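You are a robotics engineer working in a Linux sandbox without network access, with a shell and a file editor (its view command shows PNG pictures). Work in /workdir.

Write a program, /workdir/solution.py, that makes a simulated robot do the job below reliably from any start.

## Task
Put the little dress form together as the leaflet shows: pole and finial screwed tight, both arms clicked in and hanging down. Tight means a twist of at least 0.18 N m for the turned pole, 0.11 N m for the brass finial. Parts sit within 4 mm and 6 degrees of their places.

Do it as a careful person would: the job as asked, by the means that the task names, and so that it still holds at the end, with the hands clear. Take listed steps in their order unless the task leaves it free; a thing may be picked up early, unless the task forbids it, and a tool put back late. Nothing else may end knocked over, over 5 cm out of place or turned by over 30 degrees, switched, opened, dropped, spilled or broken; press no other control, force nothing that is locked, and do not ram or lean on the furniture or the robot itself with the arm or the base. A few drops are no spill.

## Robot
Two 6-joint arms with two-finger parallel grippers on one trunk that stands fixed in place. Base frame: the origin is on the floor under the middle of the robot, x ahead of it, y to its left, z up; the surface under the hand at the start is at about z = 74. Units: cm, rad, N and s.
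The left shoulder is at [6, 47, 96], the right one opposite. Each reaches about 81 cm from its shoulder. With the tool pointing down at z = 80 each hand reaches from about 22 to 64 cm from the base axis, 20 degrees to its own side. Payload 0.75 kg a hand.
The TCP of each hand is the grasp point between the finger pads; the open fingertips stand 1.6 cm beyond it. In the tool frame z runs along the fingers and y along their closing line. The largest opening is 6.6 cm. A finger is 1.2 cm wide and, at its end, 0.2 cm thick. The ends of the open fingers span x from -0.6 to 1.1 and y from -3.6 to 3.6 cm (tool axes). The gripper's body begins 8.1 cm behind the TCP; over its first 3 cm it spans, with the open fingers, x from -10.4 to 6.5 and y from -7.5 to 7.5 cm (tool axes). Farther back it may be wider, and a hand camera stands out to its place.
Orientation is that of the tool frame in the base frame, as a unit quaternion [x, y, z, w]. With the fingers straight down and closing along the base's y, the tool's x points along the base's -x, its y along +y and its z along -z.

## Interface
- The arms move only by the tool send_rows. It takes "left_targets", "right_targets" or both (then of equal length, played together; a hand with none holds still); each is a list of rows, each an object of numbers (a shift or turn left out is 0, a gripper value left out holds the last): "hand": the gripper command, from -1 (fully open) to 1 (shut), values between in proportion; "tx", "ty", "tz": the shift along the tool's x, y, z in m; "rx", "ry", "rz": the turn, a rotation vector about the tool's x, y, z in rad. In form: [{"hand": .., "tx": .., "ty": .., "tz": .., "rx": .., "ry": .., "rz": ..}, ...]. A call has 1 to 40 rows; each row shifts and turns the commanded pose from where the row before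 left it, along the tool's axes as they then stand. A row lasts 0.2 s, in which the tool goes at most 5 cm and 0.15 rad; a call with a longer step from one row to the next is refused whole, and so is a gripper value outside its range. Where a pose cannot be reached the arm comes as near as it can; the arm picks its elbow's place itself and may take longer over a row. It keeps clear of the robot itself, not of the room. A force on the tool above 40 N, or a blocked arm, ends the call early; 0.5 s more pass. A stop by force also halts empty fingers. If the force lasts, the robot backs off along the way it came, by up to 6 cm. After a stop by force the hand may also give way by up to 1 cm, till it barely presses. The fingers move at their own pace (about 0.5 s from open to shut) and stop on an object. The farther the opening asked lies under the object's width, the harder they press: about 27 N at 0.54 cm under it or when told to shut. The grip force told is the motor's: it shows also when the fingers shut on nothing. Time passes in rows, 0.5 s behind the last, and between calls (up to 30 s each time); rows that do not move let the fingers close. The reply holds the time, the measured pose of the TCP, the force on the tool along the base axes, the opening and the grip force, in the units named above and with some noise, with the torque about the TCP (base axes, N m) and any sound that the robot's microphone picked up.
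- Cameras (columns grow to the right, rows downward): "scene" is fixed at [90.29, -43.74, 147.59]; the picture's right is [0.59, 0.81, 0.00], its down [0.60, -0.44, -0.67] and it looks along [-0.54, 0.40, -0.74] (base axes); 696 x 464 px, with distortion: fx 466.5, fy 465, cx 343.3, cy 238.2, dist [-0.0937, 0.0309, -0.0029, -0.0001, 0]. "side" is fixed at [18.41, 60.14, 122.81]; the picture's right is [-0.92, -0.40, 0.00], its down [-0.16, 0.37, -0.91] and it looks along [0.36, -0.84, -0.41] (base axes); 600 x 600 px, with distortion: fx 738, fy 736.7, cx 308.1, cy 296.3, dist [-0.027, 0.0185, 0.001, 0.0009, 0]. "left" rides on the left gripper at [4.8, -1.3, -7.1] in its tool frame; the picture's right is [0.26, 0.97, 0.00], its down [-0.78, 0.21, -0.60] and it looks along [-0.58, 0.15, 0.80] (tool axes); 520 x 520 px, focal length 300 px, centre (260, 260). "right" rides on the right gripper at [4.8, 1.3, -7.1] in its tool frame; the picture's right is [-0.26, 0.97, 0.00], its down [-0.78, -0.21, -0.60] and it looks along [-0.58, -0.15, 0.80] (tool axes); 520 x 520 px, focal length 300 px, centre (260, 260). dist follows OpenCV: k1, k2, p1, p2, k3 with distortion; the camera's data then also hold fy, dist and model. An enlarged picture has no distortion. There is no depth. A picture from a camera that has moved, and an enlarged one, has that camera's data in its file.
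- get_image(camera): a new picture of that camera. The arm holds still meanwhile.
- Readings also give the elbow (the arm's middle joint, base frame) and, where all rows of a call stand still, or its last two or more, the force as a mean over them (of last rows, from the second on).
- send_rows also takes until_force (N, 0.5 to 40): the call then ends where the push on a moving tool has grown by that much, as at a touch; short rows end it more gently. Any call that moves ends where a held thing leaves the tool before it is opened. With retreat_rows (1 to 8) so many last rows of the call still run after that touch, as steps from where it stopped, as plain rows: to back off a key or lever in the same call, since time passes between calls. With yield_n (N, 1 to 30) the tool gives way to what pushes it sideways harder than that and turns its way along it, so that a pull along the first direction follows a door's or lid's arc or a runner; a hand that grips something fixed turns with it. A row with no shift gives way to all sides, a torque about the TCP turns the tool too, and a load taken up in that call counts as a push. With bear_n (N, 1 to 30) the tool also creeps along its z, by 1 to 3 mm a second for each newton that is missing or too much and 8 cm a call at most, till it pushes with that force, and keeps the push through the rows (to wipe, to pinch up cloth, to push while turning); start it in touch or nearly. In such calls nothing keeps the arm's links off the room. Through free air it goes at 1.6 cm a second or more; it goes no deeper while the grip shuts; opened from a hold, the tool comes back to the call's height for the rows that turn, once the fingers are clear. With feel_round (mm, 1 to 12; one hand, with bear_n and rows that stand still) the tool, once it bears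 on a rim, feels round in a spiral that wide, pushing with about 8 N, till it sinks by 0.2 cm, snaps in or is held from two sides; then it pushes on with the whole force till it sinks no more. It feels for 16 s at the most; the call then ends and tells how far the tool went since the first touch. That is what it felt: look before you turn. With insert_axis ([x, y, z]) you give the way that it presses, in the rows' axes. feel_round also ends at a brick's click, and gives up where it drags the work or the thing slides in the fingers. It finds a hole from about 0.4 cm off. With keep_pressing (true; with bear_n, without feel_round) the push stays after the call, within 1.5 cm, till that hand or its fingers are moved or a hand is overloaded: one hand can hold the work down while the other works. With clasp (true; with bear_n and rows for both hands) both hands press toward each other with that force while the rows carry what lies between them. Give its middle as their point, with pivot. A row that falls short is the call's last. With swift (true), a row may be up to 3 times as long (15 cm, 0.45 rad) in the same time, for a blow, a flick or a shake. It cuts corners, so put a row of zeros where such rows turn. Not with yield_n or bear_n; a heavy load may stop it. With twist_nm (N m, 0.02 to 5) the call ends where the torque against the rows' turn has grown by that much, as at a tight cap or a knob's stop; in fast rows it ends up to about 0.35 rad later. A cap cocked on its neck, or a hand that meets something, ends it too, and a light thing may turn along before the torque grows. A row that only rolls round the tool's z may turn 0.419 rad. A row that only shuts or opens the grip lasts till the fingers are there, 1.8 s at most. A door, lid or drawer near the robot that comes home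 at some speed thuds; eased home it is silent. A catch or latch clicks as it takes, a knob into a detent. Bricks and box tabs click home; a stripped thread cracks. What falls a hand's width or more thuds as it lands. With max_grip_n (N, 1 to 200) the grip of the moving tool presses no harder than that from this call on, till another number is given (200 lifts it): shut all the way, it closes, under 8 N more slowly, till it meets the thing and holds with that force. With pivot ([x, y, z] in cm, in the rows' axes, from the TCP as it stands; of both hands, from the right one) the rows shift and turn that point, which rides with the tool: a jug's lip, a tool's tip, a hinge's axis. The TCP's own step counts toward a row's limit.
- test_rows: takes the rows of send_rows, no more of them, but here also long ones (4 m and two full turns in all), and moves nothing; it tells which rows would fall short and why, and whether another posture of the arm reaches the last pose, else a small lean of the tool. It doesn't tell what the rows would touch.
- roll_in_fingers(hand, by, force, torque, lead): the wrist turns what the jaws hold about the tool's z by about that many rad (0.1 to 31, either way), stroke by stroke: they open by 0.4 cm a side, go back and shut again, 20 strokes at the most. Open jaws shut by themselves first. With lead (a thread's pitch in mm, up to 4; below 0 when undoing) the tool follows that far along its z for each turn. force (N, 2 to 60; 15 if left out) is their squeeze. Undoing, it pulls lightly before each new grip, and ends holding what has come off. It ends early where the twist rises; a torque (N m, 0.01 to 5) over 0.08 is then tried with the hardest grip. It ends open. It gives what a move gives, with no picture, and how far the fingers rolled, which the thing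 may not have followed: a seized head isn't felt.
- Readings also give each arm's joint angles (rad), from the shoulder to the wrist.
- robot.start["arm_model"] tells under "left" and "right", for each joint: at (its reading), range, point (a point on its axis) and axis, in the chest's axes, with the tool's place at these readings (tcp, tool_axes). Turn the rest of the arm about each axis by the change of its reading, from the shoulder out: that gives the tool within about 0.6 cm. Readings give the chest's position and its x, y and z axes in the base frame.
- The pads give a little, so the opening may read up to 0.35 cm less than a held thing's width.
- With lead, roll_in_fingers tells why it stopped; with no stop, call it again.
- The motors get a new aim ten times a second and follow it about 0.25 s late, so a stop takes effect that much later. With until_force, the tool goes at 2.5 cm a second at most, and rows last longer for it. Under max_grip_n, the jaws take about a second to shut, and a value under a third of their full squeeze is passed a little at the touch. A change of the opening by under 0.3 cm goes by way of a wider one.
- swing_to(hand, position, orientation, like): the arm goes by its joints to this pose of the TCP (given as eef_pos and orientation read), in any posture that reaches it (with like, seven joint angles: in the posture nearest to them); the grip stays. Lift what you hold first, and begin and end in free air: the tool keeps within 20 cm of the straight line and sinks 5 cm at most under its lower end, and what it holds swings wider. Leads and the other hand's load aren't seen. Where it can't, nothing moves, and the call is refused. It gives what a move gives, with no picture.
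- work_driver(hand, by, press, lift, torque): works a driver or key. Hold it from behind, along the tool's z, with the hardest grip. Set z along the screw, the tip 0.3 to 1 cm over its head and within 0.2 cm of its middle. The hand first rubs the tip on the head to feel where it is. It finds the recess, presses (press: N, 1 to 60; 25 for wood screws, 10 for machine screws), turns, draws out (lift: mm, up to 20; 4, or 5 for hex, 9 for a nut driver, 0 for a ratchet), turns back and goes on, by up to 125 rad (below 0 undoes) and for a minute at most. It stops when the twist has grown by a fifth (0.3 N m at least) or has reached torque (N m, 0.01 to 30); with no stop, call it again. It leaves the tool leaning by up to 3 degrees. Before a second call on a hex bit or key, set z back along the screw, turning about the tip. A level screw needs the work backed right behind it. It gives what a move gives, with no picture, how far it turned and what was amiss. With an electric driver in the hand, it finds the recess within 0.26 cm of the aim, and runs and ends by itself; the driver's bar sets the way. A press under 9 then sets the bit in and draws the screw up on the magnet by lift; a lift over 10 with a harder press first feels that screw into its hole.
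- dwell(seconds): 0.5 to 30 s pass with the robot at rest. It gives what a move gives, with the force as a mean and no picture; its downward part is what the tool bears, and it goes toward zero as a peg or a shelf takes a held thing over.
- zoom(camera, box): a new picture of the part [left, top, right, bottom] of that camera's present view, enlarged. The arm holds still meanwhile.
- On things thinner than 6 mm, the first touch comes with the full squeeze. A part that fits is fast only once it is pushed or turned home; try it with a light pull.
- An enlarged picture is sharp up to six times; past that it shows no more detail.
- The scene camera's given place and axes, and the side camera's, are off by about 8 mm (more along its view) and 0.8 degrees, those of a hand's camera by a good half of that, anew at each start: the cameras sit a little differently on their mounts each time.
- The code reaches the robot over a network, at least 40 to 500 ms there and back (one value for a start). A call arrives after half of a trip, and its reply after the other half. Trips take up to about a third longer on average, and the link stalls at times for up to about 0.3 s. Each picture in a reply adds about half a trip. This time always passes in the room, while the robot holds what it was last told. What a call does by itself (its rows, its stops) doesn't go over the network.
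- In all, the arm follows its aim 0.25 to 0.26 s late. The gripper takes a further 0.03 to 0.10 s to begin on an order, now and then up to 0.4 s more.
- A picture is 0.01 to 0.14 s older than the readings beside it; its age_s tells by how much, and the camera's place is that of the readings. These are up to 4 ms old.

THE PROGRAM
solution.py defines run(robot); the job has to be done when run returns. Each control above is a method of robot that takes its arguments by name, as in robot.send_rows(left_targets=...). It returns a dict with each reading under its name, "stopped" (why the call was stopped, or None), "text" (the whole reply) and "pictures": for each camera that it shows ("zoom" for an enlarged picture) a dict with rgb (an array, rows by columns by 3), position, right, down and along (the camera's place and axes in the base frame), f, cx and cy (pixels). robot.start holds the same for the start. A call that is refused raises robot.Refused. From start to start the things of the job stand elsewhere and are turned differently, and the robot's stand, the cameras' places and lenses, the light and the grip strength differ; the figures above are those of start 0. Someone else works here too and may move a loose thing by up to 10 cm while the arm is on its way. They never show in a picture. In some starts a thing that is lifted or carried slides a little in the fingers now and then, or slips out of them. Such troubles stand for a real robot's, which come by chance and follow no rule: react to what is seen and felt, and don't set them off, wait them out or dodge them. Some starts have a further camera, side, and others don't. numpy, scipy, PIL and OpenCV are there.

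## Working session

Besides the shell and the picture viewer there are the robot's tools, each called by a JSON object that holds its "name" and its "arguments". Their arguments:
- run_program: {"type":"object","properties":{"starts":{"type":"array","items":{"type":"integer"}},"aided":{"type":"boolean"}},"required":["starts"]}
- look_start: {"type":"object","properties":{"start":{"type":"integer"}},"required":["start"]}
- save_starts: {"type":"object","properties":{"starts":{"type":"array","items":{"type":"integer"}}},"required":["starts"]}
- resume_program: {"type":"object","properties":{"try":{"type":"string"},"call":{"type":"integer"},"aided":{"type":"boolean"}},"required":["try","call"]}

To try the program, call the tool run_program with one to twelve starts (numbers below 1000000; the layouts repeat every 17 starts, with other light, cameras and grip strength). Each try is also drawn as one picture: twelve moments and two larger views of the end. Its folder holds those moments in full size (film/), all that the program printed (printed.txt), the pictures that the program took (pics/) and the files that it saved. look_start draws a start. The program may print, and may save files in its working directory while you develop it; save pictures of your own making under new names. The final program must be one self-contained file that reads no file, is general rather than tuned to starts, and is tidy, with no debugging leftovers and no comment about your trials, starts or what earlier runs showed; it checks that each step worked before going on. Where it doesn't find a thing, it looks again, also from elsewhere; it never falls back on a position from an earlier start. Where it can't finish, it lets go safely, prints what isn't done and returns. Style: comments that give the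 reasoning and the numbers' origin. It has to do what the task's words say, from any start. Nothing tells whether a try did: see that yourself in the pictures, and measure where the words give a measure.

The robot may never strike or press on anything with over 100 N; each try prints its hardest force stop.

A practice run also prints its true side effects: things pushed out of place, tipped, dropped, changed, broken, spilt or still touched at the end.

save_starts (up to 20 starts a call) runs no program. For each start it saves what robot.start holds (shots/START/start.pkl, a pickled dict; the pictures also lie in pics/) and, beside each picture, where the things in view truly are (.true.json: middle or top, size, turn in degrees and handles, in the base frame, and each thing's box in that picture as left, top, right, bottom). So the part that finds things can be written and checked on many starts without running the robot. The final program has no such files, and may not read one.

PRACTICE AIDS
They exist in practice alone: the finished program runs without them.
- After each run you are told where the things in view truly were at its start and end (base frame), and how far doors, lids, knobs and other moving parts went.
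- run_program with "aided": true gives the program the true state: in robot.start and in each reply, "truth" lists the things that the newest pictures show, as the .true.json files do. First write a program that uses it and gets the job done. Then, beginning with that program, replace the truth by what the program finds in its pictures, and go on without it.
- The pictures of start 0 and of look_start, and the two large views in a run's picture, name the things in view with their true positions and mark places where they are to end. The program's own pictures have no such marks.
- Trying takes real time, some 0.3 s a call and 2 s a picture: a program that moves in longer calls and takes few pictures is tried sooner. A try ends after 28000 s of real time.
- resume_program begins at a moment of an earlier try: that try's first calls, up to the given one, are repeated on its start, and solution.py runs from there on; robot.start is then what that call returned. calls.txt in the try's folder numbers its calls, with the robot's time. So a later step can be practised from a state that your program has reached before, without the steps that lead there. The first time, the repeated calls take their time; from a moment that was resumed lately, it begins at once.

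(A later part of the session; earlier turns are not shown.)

```bash
cd /workdir && cat src/85_fitting.py src/87_screwing.py src/89_hanging.py
```

```text
# ---------------------------------------------------------------------------------------------
# Fitting: bringing a held part onto its stud or into its hole
# ---------------------------------------------------------------------------------------------
class Fitter(Carrier):
    def offer(self, hand, mate, out):
        """The tool's pose that holds its part `out` cm off the seat; a round part keeps its turn."""
        part, seat = hand.held, mate.base.pose @ shifted(mate.seat, mate.out * out)
        if part not in self.arms:
            seat = frame(seat[:3, 3], turn_between(part.pose[:3, 2], seat[:3, 2]) @ part.pose[:3, :3])
        return self.tool_for(hand, seat)

    def standing_out(self, part, mate):
        """How far the part is off its seat: along the way in, and aside."""
        off = (inverse(mate.base.pose) @ part.pose)[:3, 3] - mate.seat[:3, 3]
        return off @ mate.out, np.linalg.norm(np.cross(off, mate.out))

    def seated(self, part, mate, within=0.3):
        """The task allows 4 mm and 6 degrees; a quarter of that is kept for the error of the look."""
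        return self.standing_out(part, mate)[0] < within and \
            angle_between(part.pose[:3, 2], mate.base.pose[:3, 2]) < 4.5 * DEG

    def watch(self, hand, mate):
        """Bring the other hand's camera up, looking as nearly along the line on which the fingers
        close as they allow: a held part can swivel about that line."""
        observer, mouth = self.room.other(hand), carry(mate.base.pose, mate.mouth)
        side = hand.pose[:3, 1] * np.sign(hand.pose[:3, 1] @ (observer.shoulder - mouth))
        return self.sight.aim(observer, mouth + np.outer([-0.5, 0, 0.5], UP), 20,
                              from_about(heading(side), 20 * DEG), but=[mate.base, hand.held], part=hand.held)

    def look_at_mate(self, camera, part, mate):
        """True if the part shows and its base does not belie it. A held part may have slid or
        swivelled between the pads since the last look, but not across them."""
        mouth = carry(mate.base.pose, mate.mouth)
        points = np.vstack([part.corners, mouth + (2.5 + 0.3 * part.size) * np.vstack([np.eye(3), -np.eye(3)])])
        if isinstance(part.parent, Linkage):
            self.belief.loosen(part.slot, [0.15, 0.02, 0.15, 0.01, 0.03, 0.01])
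        for _ in range(2):
            # A touch shifts the foot, and sways the torso on its rod.
            self.belief.loosen(self.foot.slot, [0.04, 0.04, 0, 0, 0, 0])
            if mate.base is self.torso:
                self.belief.loosen(self.torso.slot, [0.02, 0.02, 0.02, 0.004, 0.004, 0])
            part_seen, base_seen = self.sight.look(camera, part, mate.base, points=points)
            if part_seen and base_seen is not False:
                return True
        return False

    def insert(self, hand, mate):
        """Peck: come down lightly, and if the part lands beside the mouth, lift it and look again.
        Pressing on would swivel it in the fingers."""
        part, camera = hand.held, self.room.other(hand).camera
        for _ in range(6):
            hand.glide(self.offer(hand, mate, mate.entry + 1.6))
            hand.way_out = hand.pose
            hand.feed(self.offer(hand, mate, mate.entry + 1.2), gain=0.8)
            if not self.look_at_mate(camera, part, mate):
                raise Trouble(f"the {part.name} is not seen over the {mate.base.name}")
            for out in (0.9, 0.65, 0.4):
                hand.feed(self.offer(hand, mate, mate.entry + out))
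            hand.push(self.offer(hand, mate, mate.entry - 0.8), 3.5, 0.25, 0.3)
            # A thread holds as soon as it is on, so there the arm's readings have to do if the look fails.
            seen = self.look_at_mate(camera, part, mate) or mate.loose > 0
            if seen and self.standing_out(part, mate)[0] < max(mate.entry - 0.35, (mate.entry + mate.loose) / 2):
                return
        raise Trouble(f"the {part.name} does not go onto the {mate.base.name}")

    def mount(self, part):
        """Set a round part onto its stud. One that has stuck there is drawn off and set on anew."""
        mate = self.mates[part]
        approach = UP * (mate.entry + 2)

        def goals():
            return [(0, mate.base.pose @ mate.seat @ frame(R=about(2, yaw))) for yaw in YAWS]

        def chooser():
            return self.choose(part, self.grasps(part), goals(), approach, self.hands, True)

        move = self.arrange(part, chooser) if part.parent is None else chooser()
        if move is None:
            raise Trouble(f"no hand gets at the {part.name}")
        hand, camera = move.hand, self.room.other(move.hand).camera
        if part.parent is None:
            self.take(part, move)
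            self.go(hand, self.deliver(hand, goals(), approach, True).leaving)
        else:
            self.close_on(hand, part, move.grasp, move.taking)
            self.attach(hand, part, move.grasp)
            hand.way_out = self.offer(hand, mate, mate.entry + 1.6)
        self.sight.look(hand.camera, part, mate.base)
        if not self.watch(hand, mate):
            raise Trouble(f"no camera gets a view of the {mate.base.name}")
        if mate.base is self.torso:
            self.belief.loosen(self.torso.slot, [0.1] * 3 + [0.003] * 3)
        if not self.look_at_mate(camera, part, mate):
            raise Trouble(f"the {part.name} is not seen over the {mate.base.name}")
        self.insert(hand, mate)
        for force in (4.5, 7, 9):
            hand.push(self.offer(hand, mate, -1.0), force, 0.4)
            self.look_at_mate(camera, part, mate)
            out = self.standing_out(part, mate)[0] - mate.loose
            if out < 0.3:
                break
        if out > max(mate.entry / 2, 0.3):
            raise Trouble(f"the {part.name} sticks on the {mate.base.name}")
        seat = mate.base.pose @ shifted(mate.seat, mate.out * mate.loose)
        seat[:3, :3] = turn_between(part.pose[:3, 2], seat[:3, 2]) @ part.pose[:3, :3]
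        hand.relax()
        self.let_go(hand, mate.base, seat, [0.04, 0.04, 0.1 + abs(out), 0.01, 0.01, 0.05])
        self.confirm(self.room.other(hand), part, mate, mate.loose + 0.3)

    def view_mate(self, hand, part, mate, swing=0.0):
        """Bring a free hand's camera up for a look at the joint from that hand's side."""
        seat = (mate.base.pose @ mate.seat)[:3, 3]
        self.sight.aim(hand, seat + UP, 20, from_about(heading(hand.shoulder - seat) + swing, 20 * DEG),
                       but=[part, mate.base], part=part)

    def confirm(self, hand, part, mate, within=0.3):
        """See that the part sits on its seat. If no view shows it there at all, it counts as lost."""
        for swing in (0.6, -0.6, None):
            if self.look_at_mate(hand.camera, part, mate):
                break
            if swing is None:
                part.lose()
                raise Trouble(f"the {part.name} is not seen on the {mate.base.name}")
            self.view_mate(hand, part, mate, swing)
        if not self.seated(part, mate, within):
            raise Trouble(f"the {part.name} does not sit right on the {mate.base.name}")
# ---------------------------------------------------------------------------------------------
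# Screwing: long strokes of the last joint, with the fingers straight down the part's axis
# ---------------------------------------------------------------------------------------------
ROLLS = np.linspace(-2.9, 2.9, 30)


class Screwer(Fitter):
    def over(self, part, R):
        """The tool on the part's axis at its holding height, turned about like R."""
        height, _, beyond = HOLDS[part.name]
        return frame(carry(part.pose, UP * (height + beyond)), turn_between(R[:, 2], -UP) @ R)

    def straddle(self, hand, part):
        """Lower the open fingers round a part that stands on the stack."""
        tool = self.over(part, tool_axes(heading(part.centre - hand.shoulder)))
        rise = carry(part.pose, part.points)[:, 2].max() + TIP + 0.8 - tool[2, 3]
        postures = hand.postures(tool)[:1] + hand.postures(shifted(tool, UP * rise), 0.02)[:1]
        if len(postures) < 2:
            raise Trouble(f"the {hand.side} arm does not reach over the {part.name}")
        self.go(hand, [np.r_[postures[0][:5], roll] for roll in ROLLS[::3]] + postures, HOLDS[part.name][1] + 1.6)
        if not self.sight.look(hand.camera, part, part.parent)[0]:
            raise Trouble(f"the {part.name} is not seen on its stud")
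        hand.settle(shifted(self.over(part, hand.pose[:3, :3]), UP * rise), 0.3, 1)
        hand.glide(self.over(part, hand.pose[:3, :3]))

    def sweep(self, hand):
        """The widest range through which the last joint can turn in this posture."""
        postures = np.c_[np.tile(hand.joints[:5], (len(ROLLS), 1)), ROLLS]
        free = (self.room.clearance(hand, postures, None, [], self.stack()) > 0.7) & (roomy(postures) > 0.3)
        runs = [ROLLS[list(run)] for ok, run in itertools.groupby(range(len(ROLLS)), free.__getitem__) if ok]
        run = max(runs, key=len, default=[])
        if len(run) < 6:
            raise Trouble(f"the {hand.side} hand has no room to turn")
        return run[0], run[-1]

    def regrip(self, hand, part, roll, squeeze):
        """Open a little, turn the empty fingers to `roll`, centre them and grip again.
        Returns the twist that the empty turn took."""
        hand.grip(HOLDS[part.name][1] + 1.0)
        way = np.sign(roll - hand.joints[5])
        hand.roll(roll - hand.joints[5])
        friction = way * hand.moment[2]
        self.belief.loosen(self.foot.slot, [0.15, 0.15, 0, 0, 0, 0])
        self.belief.loosen(part.slot, [0, 0, 0.08, 0, 0, 0])
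        self.sight.look(hand.camera, part, part.parent)
        hand.settle(self.over(part, hand.pose[:3, :3]), 0.12, 2)
        hand.grip(0, squeeze)
        return friction

    def wrench(self, hand, twist):
        """Turn on in small steps, since a stop lets the joint spring back; True once the twist
        reads so high three times over. Pressing down keeps the foot from turning on the table."""
        hand.feed(shifted(hand.pose, -UP * 0.25), UP, 0)
        twists = [0, 0]
        while len(twists) < 14 and np.mean(twists[-3:]) < twist:
            hand.roll(0.025)
            twists.append(hand.moment[2])
        hand.relax()
        return np.mean(twists[-3:]) >= twist

    def screw(self, hand, part, tight, squeeze):
        """Turn the part in till the twist is well over `tight`. The reading includes the last
        joint's friction, which shows when the empty fingers turn back."""
        self.straddle(hand, part)
        low, high = self.sweep(hand)
        turned, frictions, margin = 0.0, [], 1.6
        while turned < 70:  # the threads take up to 6 turns, and the fingers slip a little
            frictions.append(self.regrip(hand, part, low, squeeze))
            hand.feed(shifted(hand.pose, -UP * 0.15), UP, 0)
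            stopped = hand.roll(high - 0.25 - hand.joints[5], twist_nm=0.6 * tight)
            turned += max(hand.joints[5] - low, 1)
            if stopped:
                if self.wrench(hand, margin * tight + max(np.median(frictions), 0.03)):
                    return self.release(hand, part)
                # Something slipped: squeeze harder next time, and settle for a little less.
                squeeze, margin = squeeze + 2, max(margin - 0.1, 1.3)
        raise Trouble(f"the {part.name} does not get tight")

    def steady(self, hand):
        """Hold the torso's neck from the side, under the cap, so that it cannot turn on its rod."""
        neck, options = carry(self.torso.pose, UP * 18.95), []
        for pitch, swing in itertools.product((90, 100), range(-45, 46, 15)):
            R = tool_axes(heading(neck - hand.shoulder) + swing * DEG, pitch * DEG)
            tool = frame(neck - R[:, 2] * 1.1, R)
            rated = self.rate(hand, [tool @ frame((0, 0, -back)) for back in (0, 3, 7)], 4.8, [], self.stack())
            if rated:
                options.append((rated[0], Grasp(inverse(self.torso.pose) @ tool, 2.95, 0), rated[1]))
        if not options:
            raise Trouble(f"the {hand.side} arm does not reach the torso's neck")
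        self.close_on(hand, self.torso, *min(options, key=lambda option: option[0])[1:])
        self.belief.loosen(self.torso.slot, [0.1, 0.1, 0.03, 0.007, 0.007, 0.02])
# ---------------------------------------------------------------------------------------------
# Hanging the padded arms: one hand pushes the peg, the other backs the form at its finial
# ---------------------------------------------------------------------------------------------
class Hanger(Screwer):
    def __init__(self, robot):
        super().__init__(robot)
        self.hung_by = {}

    def present(self, holder, mate, goal):
        """Turn the torso on its rod, by the tight finial, till the seat is turned like goal.
        The holder keeps its grip, with its camera where it sees that shoulder from above."""
        low, high = self.sweep(holder)
        for _ in range(5):
            turning = -turn_of(goal[:3, :3] @ (self.torso.pose @ mate.seat)[:3, :3].T)[2]
            facing = turn_of(turn_between(holder.pose[:3, 0] * [1, 1, 0], -goal[:3, 0]))[2]
            aside = -1 if holder is self.left else 1
            views = holder.joints[5] - facing + aside * np.pi / 3 + np.array([-2, 0, 2]) * np.pi
            view = min(views, key=lambda roll: abs(roll - np.clip(roll, low, high)))
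            view = np.clip(view, low, high)
            start = np.clip(view - turning, low, high)
            if abs(turning) < 4 * DEG and abs(holder.joints[5] - view) < 0.3 and holder.grip_force > 5:
                return
            self.regrip(holder, self.finial, start, 18)
            turned = np.clip(start + turning, low, high) - holder.joints[5]
            holder.roll(turned)
            self.torso.local = self.torso.local @ frame(R=about(2, -turned))
            self.belief.loosen(self.torso.slot, [0, 0, 0, 0, 0, 0.04])
            self.sight.look(holder.camera, self.torso)
        raise Trouble("the torso does not turn on its rod")

    def look_at_peg(self, holder, hand, mate):
        """From above and from behind; True if the arm shows in both views."""
        arm = hand.held
        points = carry(self.torso.pose, mate.mouth) + 4.5 * np.vstack([np.eye(3), -np.eye(3)])
        for sd in ([0.15, 0.03, 0.15, 0.04, 0.04, 0.02], [0.6, 0.05, 0.6, 0.15, 0.15, 0.1]):
            self.belief.loosen(arm.slot, sd)
            seen = [self.sight.look(h.camera, arm, self.torso, points=points) for h in (holder, hand)]
            if any(pair[0] for pair in seen) and any(pair[1] for pair in seen) and \
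                    not any(pair[0] is False for pair in seen):
                return True
        return False

    def press(self, holder, hand, mate):
        """Lean on the peg, harder step by step till it snaps, and let off again. The holder leans
        against it with 0.77 of that: the ratio of the two heights above the foot."""
        axis, mouth = -self.torso.pose[:3, :3] @ mate.out, carry(self.torso.pose, mate.mouth)
        bases = {h: h.command for h in (holder, hand)}

        def lean(force):
            targets = {}
            for h, share, point in ((hand, 1, mouth), (holder, -0.77, holder.pose[:3, 3])):
                command = bases[h] + h.lean(share * force * axis, point)
                targets[h.side + "_targets"], h.command = h.rows([command]) + [{}], command
            reply = self.robot.send_rows(**targets)
            for h in bases:
                h.read(reply)
                if reply["stopped"]:
                    h.command, h.way = h.joints, np.zeros(6)
            return not reply["stopped"]

        for force in (1, 2, 3, 4, 6, 8, 10):
            if self.clicked() or not lean(force):
                return
        lean(1)

    def clicked(self):
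        return self.robot.sounds[-1:] in (["snap"], ["click"])

    def plug(self, holder, hand, mate):
        """Feed the peg in. A miss is hardly felt, since the form gives way, but it is seen."""
        arm = hand.held
        for _ in range(6):
            hand.glide(self.offer(hand, mate, PEG + 1.5))
            hand.way_out = hand.pose
            for outs in ((1.9,), (1.7, 1.5, 1.3)):
                for out in outs:
                    hand.feed(self.offer(hand, mate, out))
                if not self.look_at_peg(holder, hand, mate):
                    raise Trouble("the padded arm is not seen at the shoulder")
            axis = -self.torso.pose[:3, :3] @ mate.out
            for out in (1.15, 0.95, 0.75, 0.5):
                hand.feed(self.offer(hand, mate, out), axis, 0.3)
            self.belief.loosen(self.torso.slot, [0.1, 0.1, 0.02, 0.005, 0.005, 0.03])
            if self.look_at_peg(holder, hand, mate) and self.standing_out(arm, mate)[0] < PEG - 0.25:
                for out in (0.25, 0):
                    hand.feed(self.offer(hand, mate, out), axis, 0.3)
                self.press(holder, hand, mate)
                if self.clicked():
                    return
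        raise Trouble("the padded arm does not click in")

    def hang(self, arm, mate):
        """Plug a padded arm in. One that hangs askew or stands out is gripped and pressed anew."""
        holder, hand, lying = self.worker, self.helper, arm.parent is None
        if lying:
            self.hung_by[arm] = self.arrange(arm, lambda: self.fetch_arm(arm))
        move = self.hung_by[arm]
        self.straddle(holder, self.finial)
        self.present(holder, mate, move.goal)
        if lying:
            self.take(arm, move)
            # If the arm has rolled in the fingers, the torso may have to turn once more.
            goals = [(0.6 * (angle_between(seat[:3, 0], move.goal[:3, 0]) > 5 * DEG), seat) for seat in self.shoulders()]
            onward = self.deliver(hand, goals, OFF_SHOULDER, True, self.stack())
            self.present(holder, mate, onward.goal)
            self.go(hand, onward.leaving)
        else:
            self.close_on(hand, arm, move.grasp, move.leaving[:2])
            self.attach(hand, arm, move.grasp)
        self.belief.loosen(self.torso.slot, [0.1, 0.1, 0.05, 0.007, 0.007, 0.02])
        self.belief.loosen(arm.slot, [0.2, 0.04, 0.2, 0.07, 0.06, 0.02])
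        if not self.look_at_peg(holder, hand, mate):
            raise Trouble("the padded arm is not seen at the shoulder")
        self.robot.sounds.clear()
        if lying:
            self.plug(holder, hand, mate)
        else:
            hand.glide(self.offer(hand, mate, 0))
            self.press(holder, hand, mate)
        self.let_go(hand, self.torso, self.torso.pose @ mate.seat, [0.15, 0.03, 0.03, 0.05, 0.01, 0.01], 1.4)
        self.confirm(hand, arm, mate)
        self.release(holder, self.finial)
```

```bash
cd /workdir && cat src/95_job.py src/70_sight.py
```

```text
# ---------------------------------------------------------------------------------------------
# The job: the leaflet's steps, each tried again after a look round if it goes wrong
# ---------------------------------------------------------------------------------------------
class Job(Hanger):
    def steps(self):
        return [("finding the parts", self.survey),
                ("1, the iron foot", self.set_foot),
                ("2, the pin dish", lambda: self.put_on(self.dish)),
                ("3, the pole, screwed tight", self.screw_pole),
                ("4, the collar", lambda: self.put_on(self.collar)),
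                ("5, the torso", self.put_torso_on),
                ("6, the neck cap", lambda: self.put_on(self.cap)),
                ("7, the finial, screwed tight", self.screw_finial),
                ("8, the first padded arm", lambda: self.add_arms(1)),
                ("8, the second padded arm", lambda: self.add_arms(2)),
                ("a last look", self.look_over)]

    def put_on(self, part):
        mate = self.mates[part]
        if part.parent is None or not mate.loose and not self.seated(part, mate):
            self.mount(part)

    def put_torso_on(self):
        self.lay_arms_ready()
        self.put_on(self.torso)

    def screw_pole(self):
        self.put_on(self.pole)
        self.screw(self.worker, self.pole, 0.18, 40)
        self.check_screwed(self.pole)

    def screw_finial(self):
        self.put_on(self.finial)
        self.steady(self.helper)
        self.screw(self.worker, self.finial, 0.11, 21)
        self.release(self.helper, self.torso)
        self.check_screwed(self.finial)

    def check_screwed(self, part):
        self.belief.loosen(part.slot, [0, 0, 0.3, 0, 0, 0])
        self.view_mate(self.helper, part, self.mates[part])
        self.confirm(self.helper, part, self.mates[part], 0.25)

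    def socket_for(self, arm):
        """The shoulder that the arm hangs in, else the free one, else the one toward the helper."""
        sides = [np.sign(a.local[0, 3]) * (1 if a is arm else -1) for a in self.arms if a.parent is self.torso]
        return self.socket(sides[0] if sides else
                           np.sign(self.torso.pose[:3, 0] @ (self.helper.shoulder - self.torso.centre)))

    def add_arms(self, count):
        """See to it that so many padded arms hang right."""
        arms = sorted(self.arms, key=lambda a: (a.parent is None, np.linalg.norm(a.centre - self.helper.shoulder)))
        for arm in arms[:count]:
            if arm.parent is None or not self.seated(arm, self.socket_for(arm)):
                self.hang(arm, self.socket_for(arm))

    def look_over(self):
        """With the hands off, see that the arms are still on and hang straight down."""
        self.add_arms(2)
        arms = sorted(self.arms, key=lambda a: np.linalg.norm(a.centre - self.helper.shoulder))
        for hand, arm in zip((self.helper, self.worker), arms):
            self.view_mate(hand, arm, self.socket_for(arm))
            self.belief.loosen(arm.slot, [0.1, 0.02, 0.02, 0.05, 0.005, 0.005])
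            self.confirm(hand, arm, self.socket_for(arm))
        for hand in self.hands:
            self.park(hand)

    def free_hand(self, hand):
        """Bring a hand to a safe state: nothing held, and clear of the parts."""
        hand.read(self.robot.dwell(seconds=0.5))
        hand.relax()
        part = hand.held
        if part is not None and hand.gap < HOLDS[part.name][1] - 0.5:
            part.lose()
            hand.held = hand.taken_from = None
        if hand.way_out is not None:
            way_out, hand.way_out = hand.way_out, None
            hand.glide(way_out)
        if hand.held is not None:
            self.put_back(hand)
        else:
            hand.grip(hand.gap + 1.6)
            near = min((p for p in self.parts if p.known), default=None,
                       key=lambda p: np.linalg.norm(carry(p.pose, p.points) - hand.pose[:3, 3], axis=1).min())
            if near is not None and self.room.clearance(hand, hand.joints, but=[self.room.other(hand)])[0] < 2.5:
                self.back_off(hand, near)

    def recover(self):
        for hand in sorted(self.hands, key=lambda h: h.held is None):
            self.free_hand(hand)
        if self.room.clutter.size or self.room.bare.any():
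            self.look_round()

    def work(self):
        """Returns the steps that are not done."""
        steps = self.steps()
        for done, (name, step) in enumerate(steps):
            for attempt in range(5):
                try:
                    if attempt:
                        self.recover()
                    step()
                    break
                except Trouble as trouble:
                    print(f"Step {name}: {trouble}.")
            else:
                return [name for name, _ in steps[done:]]
        return []

    def give_up(self):
        for action in (self.free_hand, self.park):
            for hand in self.hands:
                try:
                    action(hand)
                except Trouble as trouble:
                    print(f"While letting go: {trouble}.")


def finish(job):
    left = job.work()
    if left:
        job.give_up()
        print("Not done:", "; ".join(left))
    else:
        print("The dress form is together.")


def run(robot):
    finish(Job(robot))
# ---------------------------------------------------------------------------------------------
# Sight: aiming a camera, and feeding what it shows to the belief
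# ---------------------------------------------------------------------------------------------
FOUND_PRIOR = np.diag([0.25, 0.25, 0.1, 0.015, 0.015, 0.1]) ** 2  # of a guess from a search


class Sight:
    def __init__(self, robot, belief, room):
        self.robot, self.belief, self.room = robot, belief, room
        self.fixed = [Camera(belief, None, camera_pose(picture), [0.8] * 3 + [0.012] * 3, name, robot)
                      for name, picture in robot.start["pictures"].items() if name not in SHOULDER]

    def snap(self, camera, points=None, border=0.0):
        """A new picture, enlarged to the points and `border` cm round them if they are given."""
        lens, name, box_ = camera.preview(), camera.name, None
        if points is not None:
            pixel = np.clip(lens.project(points), 0, lens.size)
            border = border * lens.focal / np.linalg.norm(np.mean(points, 0) - lens.eye)
            # Enlarged pictures keep the camera's proportions, and are sharp up to six times.
            part = max(((np.ptp(pixel, axis=0) + 2 * border) / lens.size).max(), 1 / 6)
            if part < 0.85:
                half = lens.size * part / 2
                middle = np.clip((pixel.min(0) + pixel.max(0)) / 2, half, lens.size - half)
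                box_ = [int(round(v)) for v in np.r_[middle - half, middle + half]]
        if box_ is None:
            picture = self.robot.get_image(camera=name)["pictures"][name]
        else:
            picture = self.robot.zoom(camera=name, box=box_)["pictures"]["zoom"]
        for hand in self.room.hands:
            if hand.camera is camera:
                hand.locate(camera_pose(picture) @ inverse(hand.mount), hand.joints, 0.01)
        view = View(picture)
        view.camera, view.pose = camera, camera.pose
        view.joints = None if camera.parent is None else camera.parent.joints
        return view

    def relative(self, part, node):
        """How the part's pose, seen from a camera or another node, depends on the state."""
        point = part.pose[:3, 3]
        return part.sensitivity(point) - node.sensitivity(point)

    def doubt(self, part, node, point=None):
        """The largest standard deviation of where a point of the part is, seen from node."""
        point = part.centre if point is None else point
        spread = self.belief.spread(part.sensitivity(point) - node.sensitivity(point))
        return np.sqrt(np.linalg.eigvalsh(spread[:3, :3])[-1])

    def fit(self, view, part):
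        return Fit(view, part.solids, part.pose, self.belief.spread(self.relative(part, view.camera)),
                   self.room.screens(view.camera, [part]))

    def best_spin(self, view, part):
        """A fit finds a stuffed part's turn about its length only from within 0.1 rad or so.
        Where that is less certain, this tries one after the other for the most edges matched."""
        prior = self.belief.spread(self.relative(part, view.camera))
        spin = np.r_[0, 0, 0, (part.pose @ part.solids[0].pose)[:3, 2]]
        sd = np.sqrt(spin @ prior @ spin)
        if not part.stuffed or sd < 0.12:
            return 0.0
        prior = prior - np.outer(prior @ spin, prior @ spin) / (sd ** 2 + 0.08 ** 2)
        screens, steps = self.room.screens(view.camera, [part]), min(int(2.8 * sd / 0.2), 15)

        def merit(angle):
            pose = part.spun(part.pose, angle)
            if angle and carry(pose, part.points)[:, 2].min() < TABLE_Z - 0.4:
                return -np.inf
            fit = Fit(view, part.solids, pose, prior, screens)
            return fit.count * (fit.support - 0.55) - 1.5 * (angle / sd) ** 2

        return max(np.arange(-steps, steps + 1) * 0.2, key=merit)

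    def take_in(self, view, part, fit):
        """A whole fit may be off by 0.2 mm and 4 mrad, and its size tells the distance to 0.4 %."""
        along = np.r_[(part.pose[:3, 3] - view.eye) * 0.004, 0, 0, 0]
        slop = np.diag([0.02] * 3 + [0.004] * 3) ** 2 + np.outer(along, along)
        fade = np.linalg.inv(np.eye(6) + fit.information @ slop)
        self.belief.update(self.relative(part, view.camera), fade @ fit.information, fade @ fit.evidence)
        view.pose = view.camera.pose

    def measure(self, view, part):
        """True if the part shows where it is believed to be, False if not, None if it is hidden."""
        middle = view.project(part.centre)
        reach = part.size * view.focal / np.linalg.norm(part.centre - view.eye)
        if (middle < -reach).any() or (middle > view.size + reach).any() or \
                (part.centre - view.eye) @ view.pose[:3, 2] < 2:
            return None
        view.pose, before = view.camera.pose, part.local
        part.local = part.spun(before, self.best_spin(view, part))
        fit = self.fit(view, part)
        verdict = bool(fit.support >= 0.62 and fit.surprise <= 35) if fit.count >= (20 if fit.share > 0.25 else 60) else None
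        # Where the search was wide, a partial match may well be something else.
        if verdict and self.doubt(part, view.camera) > 0.3 * part.girth and (fit.share < 0.7 or fit.support < 0.75):
            verdict = None
        if verdict:
            self.take_in(view, part, fit)
        else:
            part.local = before
        return verdict

    def measure_all(self, view, first=()):
        """Fit every known part. Large, hard and well-known ones go first and steady the others.
        If most of those then fail, the first match was a false one and is taken back."""
        parts = sorted((p for p in self.room.parts if p.known),
                       key=lambda p: self.doubt(p, view.camera) / p.girth * (1 + 2 * p.stuffed) - 0.02 * (p in first))
        saved, loose = self.belief.save(), {p: self.doubt(p, view.camera) > 0.4 for p in parts}
        for _ in range(3):
            seen = {part: self.measure(view, part) for part in parts}
            shown = [part for part in parts if seen[part]]
            if not shown or not loose[shown[0]] or list(seen.values()).count(False) <= len(shown):
                return seen | {p: self.measure(view, p) for p in first if shown and p.known and seen[p] is None}
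            self.belief.restore(saved)
            parts.append(parts.pop(parts.index(shown[0])))
        return dict.fromkeys(parts)

    def look(self, camera, *parts, points=None):
        """Take a picture of these parts, or of these points on them, and tell which showed.
        Those that are not quite in their places are sought round about."""
        if points is None:
            points = np.vstack([p.corners for p in parts])
        view = self.snap(camera, points, 0.6 + 2.5 * max(self.doubt(p, camera) for p in parts))
        before, roots = self.belief.save(), [p.root for p in parts]
        seen = self.measure_all(view, parts)
        astray = [p for p in seen if seen[p] is False and p.root in roots]
        if astray:
            after = self.belief.save()
            self.belief.restore(before)
            for part in astray:
                if not any(p is not part and p.rides_on(part) for p in astray):
                    part.unsettle()
            again = self.measure_all(view, parts)
            if sum(map(bool, again.values())) > sum(map(bool, seen.values())):
                seen = again
            else:
                self.belief.restore(after)
        return [seen.get(part) for part in parts]

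    def scan(self, camera, points=None):
        """Take a wide view, measure the known parts in it and make it ready for searching."""
        view = self.snap(camera, points, 2)
        seen = self.measure_all(view)
        search = Search(view, self.room.screens(camera, self.room.parts))
        search.seen = seen
        return search

    def judge(self, part, pose, searches):
        """(weight of evidence, mean edge support, mean colour match, fitted pose) over the views."""
        rows, screens = [], self.room.part_screens([part])
        for search in searches:
            hiding = search.robot_screens() + screens
            if search.view.shows(carry(pose, part.hull.corners), hiding).mean() > 0.3:
                fit = Fit(search.view, part.solids, pose, FOUND_PRIOR, hiding)
                if fit.share > 0.4 and fit.count >= 15:
                    rows.append([fit.share, fit.edges.px_per_cm, fit.support, search.colour_match(part.solids, fit.pose, hiding),
                                 *fit.twist * [1, 1, 0, 0, 0, 1]])
        if not rows:
            return 0, 0, 0, pose
        rows = np.array(rows)
        support, tint, *twist = np.average(rows[:, 2:], 0, rows[:, 0] * np.minimum(rows[:, 1], 16))
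        return rows[:, 0].sum(), support, tint, nudged(pose, np.array(twist))

    def find(self, part, searches, evidence=1.6, sweep=True):
        """Search the views for a loose part. What one of them suggests must hold up in all."""
        others = [p for p in self.room.parts if p.known and not p.rides_on(part)]
        candidates = [(1, part.pose)] if part.known else []
        ways = [part.rests(), *(part.falls() if part.lost else ())]
        for search in searches:
            search.refresh()
        for search in searches[:6 * sweep]:
            for guess in itertools.chain(*(search.guesses(part.solids, rests, [p.corners for p in others])
                                           for rests in ways)):
                _, support, tint, pose = self.judge(part, guess, [search])
                # It does not lie within another part, though one that has fallen may be propped on it.
                depths = (p.hull.distance(carry(inverse(p.pose) @ pose, part.points)) for p in others)
                if support > 0.55 and tint > 0.3 and all(np.quantile(d, 0.08 * part.lost) > -0.3 for d in depths):
                    candidates.append((support, pose))
        twins = [twin for pose in distinct(candidates, 5) for twin in part.twins(pose)]
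        for keep in (3, 1):
            verdicts = [self.judge(part, pose, searches) for pose in twins]
            verdicts = sorted((v for v in verdicts if v[0] >= evidence), key=lambda v: -v[1] - 0.6 * v[2])[:keep]
            twins = [v[3] for v in verdicts]
        if not verdicts:
            return False
        _, support, tint, pose = verdicts[0]
        if support < (0.62 if part.stuffed else 0.76) or support + 0.6 * tint < 1.0:
            return False
        sinking, tilting = (0.02, 0.015) if part.solids is ARM else (0.02, 0.001) if abs(pose[2, 2]) > 0.9 else (0.3, 0.04)
        part.put(None, pose, [0.8, 0.8, sinking, tilting, tilting, 0.06])
        part.known = True
        return True

    def viewpoints(self, hand, target, distances, rolls=(0,)):
        """(posture, direction from target to camera, distance) that put target a little above
        the picture's middle, where the fingers are not."""
        mount = hand.camera.local
        ray = mount[:3, :3] @ unit([0, -0.22, 1])
        across = unit(np.array([0, 1, 0]) - ray * ray[1])
        in_tool = np.c_[np.cross(across, ray), across, ray]
        outward = heading(target - hand.shoulder)
        for azimuth, elevation, distance, roll in itertools.product(
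                outward + np.arange(-120, 121, 20) * DEG, np.arange(12, 90, 12) * DEG, distances, rolls):
            axes = tool_axes(azimuth, np.pi / 2 - elevation, roll)
            R = axes @ in_tool.T
            for q in hand.postures(frame(target - distance * axes[:, 2] - R @ mount[:3, 3], R)):
                yield q, -axes[:, 2], distance

    def aim(self, hand, points, distance, dislike, rolls=(0,), but=(), part=None):
        """Move to the least disliked viewpoint that shows most of the points. It is disliked the
        more, the less it shows of the edges of `part`."""
        points = np.atleast_2d(points)
        viewpoints = self.viewpoints(hand, points.mean(0), distance * np.array([1, 1.3, 1.7]), rolls)
        queue = sorted((dislike(direction) + 0.8 * np.log(far / distance) + 0.06 * np.abs(q - hand.joints).sum()
                        + 0.15 * abs(q[3]) + 0.3 * (q[4] < 0), False, tuple(q)) for q, direction, far in viewpoints)
        screens, ways_tried = self.room.screens(hand.camera, [hand, *but]), 0
        while queue and ways_tried < 4:
            cost, checked, q = heapq.heappop(queue)
            if checked:
                try:
                    way = self.room.plan(hand, np.array(q), OPEN)
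                except Trouble:
                    ways_tried += 1
                    continue
                hand.travel(way, OPEN)
                return True
            view = hand.camera.preview(hand.linkage.tool(np.array(q)) @ hand.camera.local)
            if view.shows(points, screens).mean() >= 0.7 and \
                    self.room.clearance(hand, q, OPEN, floor=self.room.floor - 0.5, enough=3.5)[0] >= 3:
                if part is not None:
                    hiding = self.room.screens(hand.camera, [hand, part])
                    cost += 6 * max(0.5 - Edges(view, part.solids, part.pose, hiding, 2).share, 0)
                heapq.heappush(queue, (cost, True, q))
        return False


def from_about(azimuth, elevation):
    """A dislike for viewpoints: their angle from this direction, as seen from the target."""
    wish = level(azimuth) * np.cos(elevation) + UP * np.sin(elevation)
    return lambda direction: 1.5 * angle_between(direction, wish)
```

```bash
cd /workdir && cat dev/mock.py dev/harness.py dev/drops.py dev/mkdrops.py dev/build.py dev/off.py dev/ed.py
```

```text
"""Kinematic mock: perfect rows, looks by geometry alone. python3 dev/mock.py START..."""
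exec(open('/workdir/dev/t_col.py').read().split("if __name__")[0])
import traceback
VERB=int(__import__('os').environ.get('V',0))
class Mock:
    class Refused(Exception): pass
    def __init__(s,start):
        s.start=start;s.t=0;s.calls=0;s.pics=0
        s.q={k:np.delete(start[k+'_joint angles'],2)*MIRROR[k] for k in SHOULDER}
        for k in SHOULDER:
            P=frame(start[k+'_eef_pos'],Rotation.from_quat(start[k+'_orientation']).as_matrix())
            s.q[k]=min(solve_arm(SHOULDER[k],P),key=lambda q:np.abs(q-s.q[k]).sum())
        s.cmd={k:chain(SHOULDER[k],s.q[k])[0] for k in SHOULDER};s.gap={k:6.6 for k in SHOULDER};s.gf={k:0 for k in SHOULDER};s.strokes=0;s.mz=0
    def reply(s,stopped=None):
        r=dict(stopped=stopped,t=s.t);s.calls+=1;s.t+=.3
        for k in SHOULDER:
            P=chain(SHOULDER[k],s.q[k])[0]
            r|={k+'_eef_pos':P[:3,3],k+'_orientation':Rotation.from_matrix(P[:3,:3]).as_quat(),k+'_finger_gap':s.gap[k],k+'_grasp_force':s.gf[k],k+'_wrist_force':[0,0,0],k+'_moment':[0,0,s.mz],k+'_joint angles':np.insert(s.q[k]*MIRROR[k],2,0)}
        return r
    def dwell(s,seconds): s.t+=seconds;return s.reply()
    def swing_to(s,hand,position,orientation,like):
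        s.q[hand]=np.delete(like,2)*MIRROR[hand];s.cmd[hand]=chain(SHOULDER[hand],s.q[hand])[0];s.t+=1.5;return s.reply()
    def send_rows(s,left_targets=None,right_targets=None,twist_nm=None,**o):
        for k,rows in(('left',left_targets),('right',right_targets)):
            for row in rows or ():
                sh=np.array([row.get(a,0) for a in('tx','ty','tz')])*100;tu=np.array([row.get(a,0) for a in('rx','ry','rz')],float)
                if np.linalg.norm(sh)>5 or np.linalg.norm(tu)>(.419 if not tu[:2].any() and not sh.any() else .15): raise s.Refused('long row %s %s'%(sh,tu))
                s.cmd[k]=s.cmd[k]@frame(sh,turn(tu));qs=solve_arm(SHOULDER[k],s.cmd[k])
                if not qs: raise Exception('unreachable row')
                q=min(qs,key=lambda q:np.abs(q-s.q[k]).sum())
                if np.abs(q-s.q[k]).max()>.6: print('JUMP',k,s.q[k],q)
                # dead band
                d=q-s.q[k];s.q[k]=s.q[k]+np.sign(d)*np.maximum(np.abs(d)-Hand.BAND/2,0)
                if 'hand' in row:
                    s.gap[k]=(1-row['hand'])/2*6.6;s.gf[k]=0
                    if row['hand']==1:
                        P=chain(SHOULDER[k],s.q[k])[0]
                        p=min(s.job.parts,key=lambda p:min(np.linalg.norm(carry(p.pose@p.solids[0].pose,UP*h[0])-carry(P,UP*.9)) for h in [HOLDS[p.name]]+ARM_HOLDS*(p.solids is ARM)))
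                        s.gap[k]=HOLDS[p.name][1]-.1 if p.solids is not ARM else 1.65;s.gf[k]=27
        s.t+=.5+.2*len(left_targets or right_targets)
        if twist_nm:
            s.strokes+=1
            if s.strokes%2==0: s.mz=.4;return s.reply('twist')
        if any('hand' in r for r in left_targets or right_targets): s.mz=0
        return s.reply()
def look(s,camera,*parts,points=None):
    s.robot.robot.t+=.6;s.robot.robot.pics+=1
    v=camera.preview();out=[]
    for p in parts:
        e=Edges(v,p.solids,p.pose,s.room.screens(camera,[p]),2);n=len(e.points)
        out.append(True if n>=(20 if e.share>.25 else 60) else None)
        if VERB>1 or not out[-1] and VERB: print('      look',camera.name,p.name,n,'%.2f'%e.share,sys._getframe(1).f_code.co_name)
    return out
Sight.look=look
_push=Hand.push
def push(s,goal,force,step=.3,gain=0):
    f=sys._getframe(1);L=f.f_locals;job=L['self']
    if f.f_code.co_name=='stand': goal=job.tool_for(s,L['pose'])
    elif f.f_code.co_name=='mount': goal=job.offer(s,L['mate'],L['mate'].loose)
    return _push(s,goal,force,step,gain)
Hand.push=push
Hanger.press=lambda s,*a:s.robot.sounds.append('snap')
_cs=Job.check_screwed
def cs(s,part): part.local=frame(s.mates[part].seat[:3,3],part.local[:3,:3]);return _cs(s,part)
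Job.check_screwed=cs
def survey(job):
    T=job.robot.robot.T
    for t in T:
        c=[p for p in job.parts if p.name==t['name'] and not p.known]
        if c: c[0].put(None,true_pose(t),[.05]*3+[.001]*3);c[0].known=True
    assert all(p.known for p in job.parts),[p.name for p in job.parts if not p.known]
    R=job.room;x,y=R.cells[:,:2].T;far=max(p.corners[:,0].max() for p in job.parts)+3;near=min(31,min(p.corners[:,0].min() for p in job.parts)-2)
    bare=(x>near)&(x<far)&(y>-36)&(y<36);cl=np.zeros(len(x),bool)
    for t in T:
        if t['name'] not in SH and t['centre'][2]<90 and max(t['size'][:2])<20: cl|=np.hypot(x-t['centre'][0],y-t['centre'][1])<max(t['size'][:2])/2+.7
    R.bare=R.as_image(bare&~cl)>0;th=R.as_image(cl&bare)>0;th[1::2]=th[:,1::2]=False
    R.clutter=np.vstack([R.cells[th.ravel()]+UP*z for z in(1.5,4.4)]);R.reaches=np.array([(far,p.centre[1]) for p in job.parts])
    for h in job.hands: job.park(h)
Job.survey=survey
Job.look_round=Job.glance=lambda s:None
def loud(cls,name,fmt):
    f=getattr(cls,name)
    def g(s,*a,**k):
        t=time.process_time();r=f(s,*a,**k);print('   ',name,fmt(s,r,*a),'cpu %.1f'%(time.process_time()-t));return r
    setattr(cls,name,g)
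def mv(m): return 'None' if m is None else '%s cost %.1f pitch %.0f -> %s'%(m.hand.side,m.cost,angle_between(-m.grasp.local[:3,2],UP)/DEG,m.goal[:3,3].round(0))
loud(Carrier,'plan_work',lambda s,r:(s.worker.side,s.place,[p.name for p in r]))
loud(Carrier,'shift',lambda s,r,p,m:(p.name,mv(m)))
loud(Carrier,'arrange',lambda s,r,p,*a:(p.name,mv(r)))
if __name__=='__main__':
  for st in sys.argv[1:]:
    r=Mock(pickle.load(open(f'/workdir/shots/{st}/start.pkl','rb')));r.T=truths(st)
    if len([t for t in r.T if t['name'] in SH])<9: r.T=truths(int(st)+17)
    job=r.job=Job(r);t0=time.process_time();print('START',st)
    for name,step in job.steps():
        try: step()
        except Trouble as e:
            print('  TROUBLE',name,e,[f.name for f in traceback.extract_tb(e.__traceback__)][2:]);break
        if VERB: print('  done',name,'t %.0f'%r.t,'cpu %.0f'%(time.process_time()-t0))
    print('  end t %.0f calls %d pics %d cpu %.0f'%(r.t,r.calls,r.pics,time.process_time()-t0))
import os,pickle,base64,zlib,time,traceback,sys
np.set_printoptions(precision=3,suppress=True,linewidth=200)
cv2.setNumThreads(1)
LOG=open('log.txt','w')
def log(*a):
    print(G['calls'],*a,file=LOG); LOG.flush()
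G=dict(calls=0,t=0,truth={},reply=None,n=0,pics=True)
class Spy:
    def __init__(s,robot): s._r=robot; s.start=robot.start; s.Refused=robot.Refused
    def __getattr__(s,name):
        if name.startswith('_'): raise AttributeError(name)
        f=getattr(s._r,name)
        def call(**k):
            if time.time()-T0>G.get('cap',4300): raise SystemExit
            r=f(**k); G['calls']+=1; G['t']=r.get('t',G['t']); G['reply']=r
            if r.get('pictures') and r.get('truth'): G['truth']=r['truth']
            odd=[l for l in r['text'].split('\n') if l.strip() and not l.startswith(('left_','right_','chest','truth','t:','left joints allow','right joints allow','stops so far'))]
            odd=[l for l in odd if not (name in('zoom','get_image','swing_to','dwell') and not r.get('stopped') and G.get('quiet',1))]
            if odd: log('TEXT',name,' | '.join(odd)[:400],[(k,r[k]) for k in r if not k.startswith(('left','right','chest','truth','text','pictures')) and k not in('t','stopped')])
            return r
        return call
    def __getstate__(s): return {}
def overlay(view,room,name,note=''):
    im=view.rgb.copy();view.pose=view.camera.pose
    for p in room.parts:
        if p.known and (p.centre-view.eye)@view.pose[:3,2]>2:
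            e=Edges(view,p.solids,p.pose,room.screens(view.camera,[p]))
            if len(e.points):
                u=np.round(e.pixels(view,p.pose)[0]).astype(int); im[u[:,1],u[:,0]]=(0,255,0)
    cv2.putText(im,name+' '+note,(4,14),0,0.45,(255,255,0),1)
    cv2.imwrite(name+'.jpg',im[:,:,::-1],[1,92])
_fit,_all=Sight.fit,Sight.measure_all
def fit(s,view,part):
    f=_fit(s,view,part)
    if f.count>=20: view.notes=getattr(view,'notes',[])+['%s %.2f/%.0f/%.1f'%(part.name.split()[-1],f.support,f.surprise,f.share)+(' d'+str(f.twist[:3].round(2)) if np.abs(f.twist[:3]).max()>.08 else '')]
    return f
_bs=Sight.best_spin
def bs(s,view,part):
    a=_bs(s,view,part)
    if a: view.notes=getattr(view,'notes',[])+['SPIN %.1f'%a]
    return a
Sight.best_spin=bs
def measure_all(s,view,first=()):
    view.notes=[]
    if 'job' in G and not os.path.exists('st/%d.pkl'%G['calls']):
        os.makedirs('st',exist_ok=True);pickle.dump(snapshot(G['job'])|dict(camera=view.camera.name,first=[s.room.parts.index(p) for p in first]),open('st/%d.pkl'%G['calls'],'wb'))
    r=_all(s,view,first);G['n']+=1;name='v%03d_%s'%(G['calls'],view.camera.name)
    log(name,'f%.0f'%view.focal,', '.join(getattr(view,'notes',[])))
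    if G['pics']: overlay(view,s.room,name)
    return r
Sight.fit,Sight.measure_all=fit,measure_all
_feed=Hand.feed
def feed(s,*a,**k):
    r=_feed(s,*a,**k)
    if sys._getframe(1).f_code.co_name=='close_on': log('     left',r.round(2))
    return r
Hand.feed=feed
_send=Hand.send
def send(s,rows,**k):
    r=_send(s,rows,**k)
    n=sys._getframe(1).f_code.co_name
    if n=='dropping': n=sys._getframe(2).f_code.co_name
    if G.get('verbose',1): log(' '+s.side[0],n+('' if n=='feed' else str(len(rows))),'%.2f %.2f %.2f'%tuple(s.pose[:3,3]),'F %.0f %.0f %.1f'%tuple(s.force),*(['Mz',s.moment[2]] if n=='roll' else []),*(['gap',s.gap,s.grip_force] if n=='grip' else []),*(['q',s.joints.round(2)] if len(rows)>9 else []))
    return r
Hand.send=send
def true_of(part):
    c=[t for t in G['truth'] if t['name']==part.name]
    return min(c,key=lambda t:np.linalg.norm(part.centre-t['centre'])) if c else None
def compare(job,*parts):
    for p in parts or job.parts:
        t=true_of(p)
        if t and p.known: log('  ',p.name,'est',p.centre.round(2),'est-true',(p.centre-t['centre']).round(2),'tilt est %.1f true'%(angle_between(p.pose[:3,2],UP)/DEG),t['tilt'],'yaw',t['yaw'])
def snapshot(job):
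    ix=lambda x,l:None if x is None else l.index(x)
    return dict(cov=job.belief.covariance,hands=[{k:getattr(h,k) for k in('mount','command','way','shut','way_out','strength')}|dict(gap=h.gap,err=h.linkage.errors,joints=h.joints,held=ix(h.held,job.parts)) for h in job.hands],
      nodes=[(n.local,ix(n.parent,job.belief.nodes),getattr(n,'known',None)) if isinstance(n,Body) else None for n in job.belief.nodes],
      lens={c.name:(c.lens.focal,c.lens.centre,c.lens.size) for c in job.belief.nodes if isinstance(c,Camera)},calls=G['calls'],step=G.get('step',0),
      room={k:getattr(job.room,k) for k in('clutter','bare','reaches')},worker=ix(getattr(job,'worker',None),job.hands),place=getattr(job,'place',None))
def checkpoint(job,name):
    job.robot.dwell(seconds=0.5)
    pickle.dump(snapshot(job),open('ck_%s.pkl'%name,'wb'));log('CHECKPOINT',name,G['calls'],'t',G['t'])
def restore(cls,robot,d):
    pics={}
    for n,(f,c,size) in d['lens'].items():
        pics[n]=dict(rgb=np.zeros((size[1],size[0],3),np.uint8),position=[0,0,0],right=[1,0,0],down=[0,1,0],along=[0,0,1],f=f,cx=c[0]+.5,cy=c[1]+.5)
    robot.start=dict(robot.start if 'left_eef_pos' in robot.start else robot.dwell(seconds=0.5),pictures=pics)
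    job=cls(robot)
    for n,x in zip(job.belief.nodes,d['nodes']):
        if x: n.local=x[0];n.parent=None if x[1] is None else job.belief.nodes[x[1]];n.known=x[2];n.lost=isinstance(n,Part) and (not n.known or abs(n.local[2,2])<.7 and n.solids is not ARM)
    for h,x in zip(job.hands,d['hands']):
        for k in('mount','command','way','shut','way_out','strength'): setattr(h,k,x.get(k,11.8))
        h.linkage.errors=x['err'];h.held=None if x['held'] is None else job.parts[x['held']]
    job.belief.covariance=d['cov'];vars(job.room).update(d['room']);G['calls']=d['calls']
    if d['worker'] is not None: job.worker,job.helper,job.place=job.hands[d['worker']],job.hands[1-d['worker']],d['place']
    return job
def mv(m): return 'None' if m is None else '%s cost %.1f pitch %.0f -> %s'%(m.hand.side,m.cost,angle_between(-m.grasp.local[:3,2],UP)/DEG if m.grasp else 0,m.goal[:3,3].round(0))
def loud(cls,name,fmt=None,cmp=False):
    f=getattr(cls,name)
    def g(s,*a,**k):
        nm=[x.name if isinstance(x,Part) else x.side if isinstance(x,Hand) else mv(x) if isinstance(x,Move) else '' for x in a];t=time.process_time()
        if not fmt: log('>>',name,*nm)
        r=f(s,*a,**k)
        if fmt: log('>>',name,*nm,fmt(s,r),'cpu %.1f'%(time.process_time()-t))
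        if cmp: compare(s,*[x for x in a if isinstance(x,Part)])
        return r
    setattr(cls,name,g)
loud(Carrier,'plan_work',lambda s,r:(s.worker.side,s.place,[p.name for p in r]))
loud(Carrier,'arrange',lambda s,r:mv(r))
loud(Sight,'aim',lambda s,r:r)
loud(Sight,'find',lambda s,r:r)
loud(Fitter,'standing_out',lambda s,r:'%.2f aside %.2f'%r)
for n in 'take put_down let_go insert confirm straddle steady present plug press recover free_hand look_round regrip turn_over'.split(): loud(Job,n,cmp=n in('put_down','confirm'))
_T=Trouble.__init__
def _ti(s,*a): _T(s,*a);G['where']=[f.name for f in traceback.extract_stack()[-9:-1] if f.name not in('g','<lambda>')]
Trouble.__init__=_ti
_print=print
def print(*a,**k):
    _print(*a,**k)
    if not k: log('PRINT',*a,G.get('where'))
def main(robot):
    job=restore(Job,robot,CK) if 'CK' in globals() else Job(robot);first=CK['step'] if 'CK' in globals() else 0
    G['job']=job
    def wrap(i,name,step):
        def f():
            if G.get('step')!=i:
                G['step']=i
                if i>first: checkpoint(job,i)
            if i>=G.get('stop',99): raise SystemExit
            log('== STEP',i,name,'t',G['t'],'real %.0f cpu %.0f'%(time.time()-T0,time.process_time()));step()
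            if i==0: compare(job);cv2.imwrite('map.png',(job.room.bare*120+job.room.covered(job.parts)*100).astype(np.uint8)[::-1,::-1]);log(job.room.reaches.T)
        return name,f
    steps=[wrap(i,*s) for i,s in enumerate(job.steps())][first:];job.steps=lambda:steps
    try: finish(job)
    except SystemExit: pass
    log('END t',G['t'],'real %.0f cpu %.0f'%(time.time()-T0,time.process_time()))
T0=time.time()
def seed_from_truth(job,truth,sd=0.5):
    for t in truth:
        c=np.array(t['centre']);cand=[p for p in job.parts if p.name==t['name']]
        if not cand or any(p.known and np.linalg.norm(p.centre-c)<4 for p in cand): continue
        p=[p for p in cand if not p.known]
        if not p: continue
        p=p[0];yaw=t['yaw']*DEG
        if p.name=='padded arm':
            x=level(yaw+np.pi/2);z=level(yaw)*np.sign(np.cos(yaw))+UP*.022;R=np.c_[x,np.cross(z,x),z]
            o=c-R@p.middle;o[2]=74.99;p.put(None,frame(o,R),[sd,sd,.03,.015,.01,.05])
        else: p.put(None,frame([c[0],c[1],74],about(2,yaw)),[sd,sd,.01,.001,.001,.05*(p is job.torso)])
        p.known=True
def run(robot):
    global T0;T0=time.time()
    robot=Spy(robot)
    try: main(robot)
    except Exception: log(traceback.format_exc())
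_send2=Hand.send
def dropping(s,rows,**k):
    D=G.get('drops',{});names=[f.name for f in traceback.extract_stack()]
    if s.held is not None and s.held.name.split()[-1] in D and len(rows)>12 and 'go' in names and ('put_down' not in names or s.held.name=='iron foot'):
        n=int(D.pop(s.held.name.split()[-1])*(len(rows)-6))
        log('DROP',s.held.name,'row',n,'of',len(rows))
        r=_send2(s,rows[:n]+[dict(rows[n],hand=max(1-2*(s.gap+1.2)/OPEN,-1)),rows[n+1],{},{},{}]+[{'hand':1.0},{},{}],**k)
        return dict(r,stopped='the held thing left the tool (test)')
    return _send2(s,rows,**k)
Hand.send=dropping
_main=main
def main(robot):
    if robot.start.get('t',1)==0:
        globals().pop('CK',None)
        key=min(DROPS,key=lambda p:np.linalg.norm(np.subtract(p,robot.start['left_eef_pos'])))
        G['drops']=dict(DROPS[key]);log('DROPS',G['drops'])
    _main(robot)
import pickle,sys
D=eval(sys.argv[1])
open('/tmp/dropcfg.py','w').write('DROPS=%r\n'%{tuple(pickle.load(open('/workdir/shots/%d/start.pkl'%k,'rb'))['left_eef_pos']):v for k,v in D.items()})
import glob,sys,base64,zlib
def source(extra=()):
    out=[]
    for f in sorted(glob.glob('/workdir/src/*.py'))+list(extra):
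        if f.endswith('.pkl'): out.append('CK=pickle.loads(zlib.decompress(base64.b64decode(%r)))'%base64.b64encode(zlib.compress(open(f,'rb').read())))
        else: out.append(open(f).read().strip('\n'))
    return '\n\n\n'.join(out)+'\n'
if __name__=='__main__':
    open('/workdir/solution.py','w').write(source(sys.argv[1:]))
exec(open('/workdir/dev/lib.py').read())
import os
os.makedirs('/tmp/off',exist_ok=True);os.chdir('/tmp/off')
exec(open('/workdir/dev/harness.py').read())
def log(*a): _print(*a)
print=_print
class Fake:
    Refused=KeyError
def offline(path,cls=None):
    d=pickle.load(open('/workdir/'+path,'rb'));r=Fake();r.start=pickle.load(open('/workdir/shots/0/start.pkl','rb'))
    job=restore(cls or Job,r,d)
    for h,x in zip(job.hands,d['hands']): h.linkage.joints=x['joints']
    return job
def picture_of(run,call):
    d='/workdir/runs/'+run;calls=sorted(int(os.path.basename(f)[1:].split('_')[0]) for f in glob.glob(d+'/v[0-9]*.jpg'))
    f=sorted((f for f in glob.glob(d+'/pics/*.png') if not os.path.basename(f).startswith('000')),key=lambda f:int(os.path.basename(f).split('_')[0]))[calls.index(call)]
    p=json.load(open(f[:-4]+'.json'));p['rgb']=cv2.imread(f)[:,:,::-1].copy();return p
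def show_to(job,p):
    job.robot.robot.get_image=lambda camera:dict(pictures={camera:p});job.robot.robot.zoom=lambda camera,box:dict(pictures={'zoom':p})
def replay(run,call):
    """the job as it was before this picture was measured"""
    job=offline('runs/%s/st/%d.pkl'%(run,call));d=pickle.load(open('/workdir/runs/%s/st/%d.pkl'%(run,call),'rb'))
    for h,x in zip(job.hands,d['hands']): h.gap=x['gap']
    show_to(job,picture_of(run,call));cam=[c for c in job.belief.nodes if isinstance(c,Camera) and c.name==d['camera']][0]
    return job,cam,[job.parts[i] for i in d['first']]
def edit(p,*pairs):
    p='/workdir/'+p;s=open(p).read()
    for a,b in pairs:
        if isinstance(a,tuple):
            i=s.index(a[0]);j=len(s) if a[1] is None else s.index(a[1],i);s=s[:i]+b+s[j:]
        else:
            assert s.count(a)>=1,(p,a);s=s.replace(a,b)
    open(p,'w').write(s)
```

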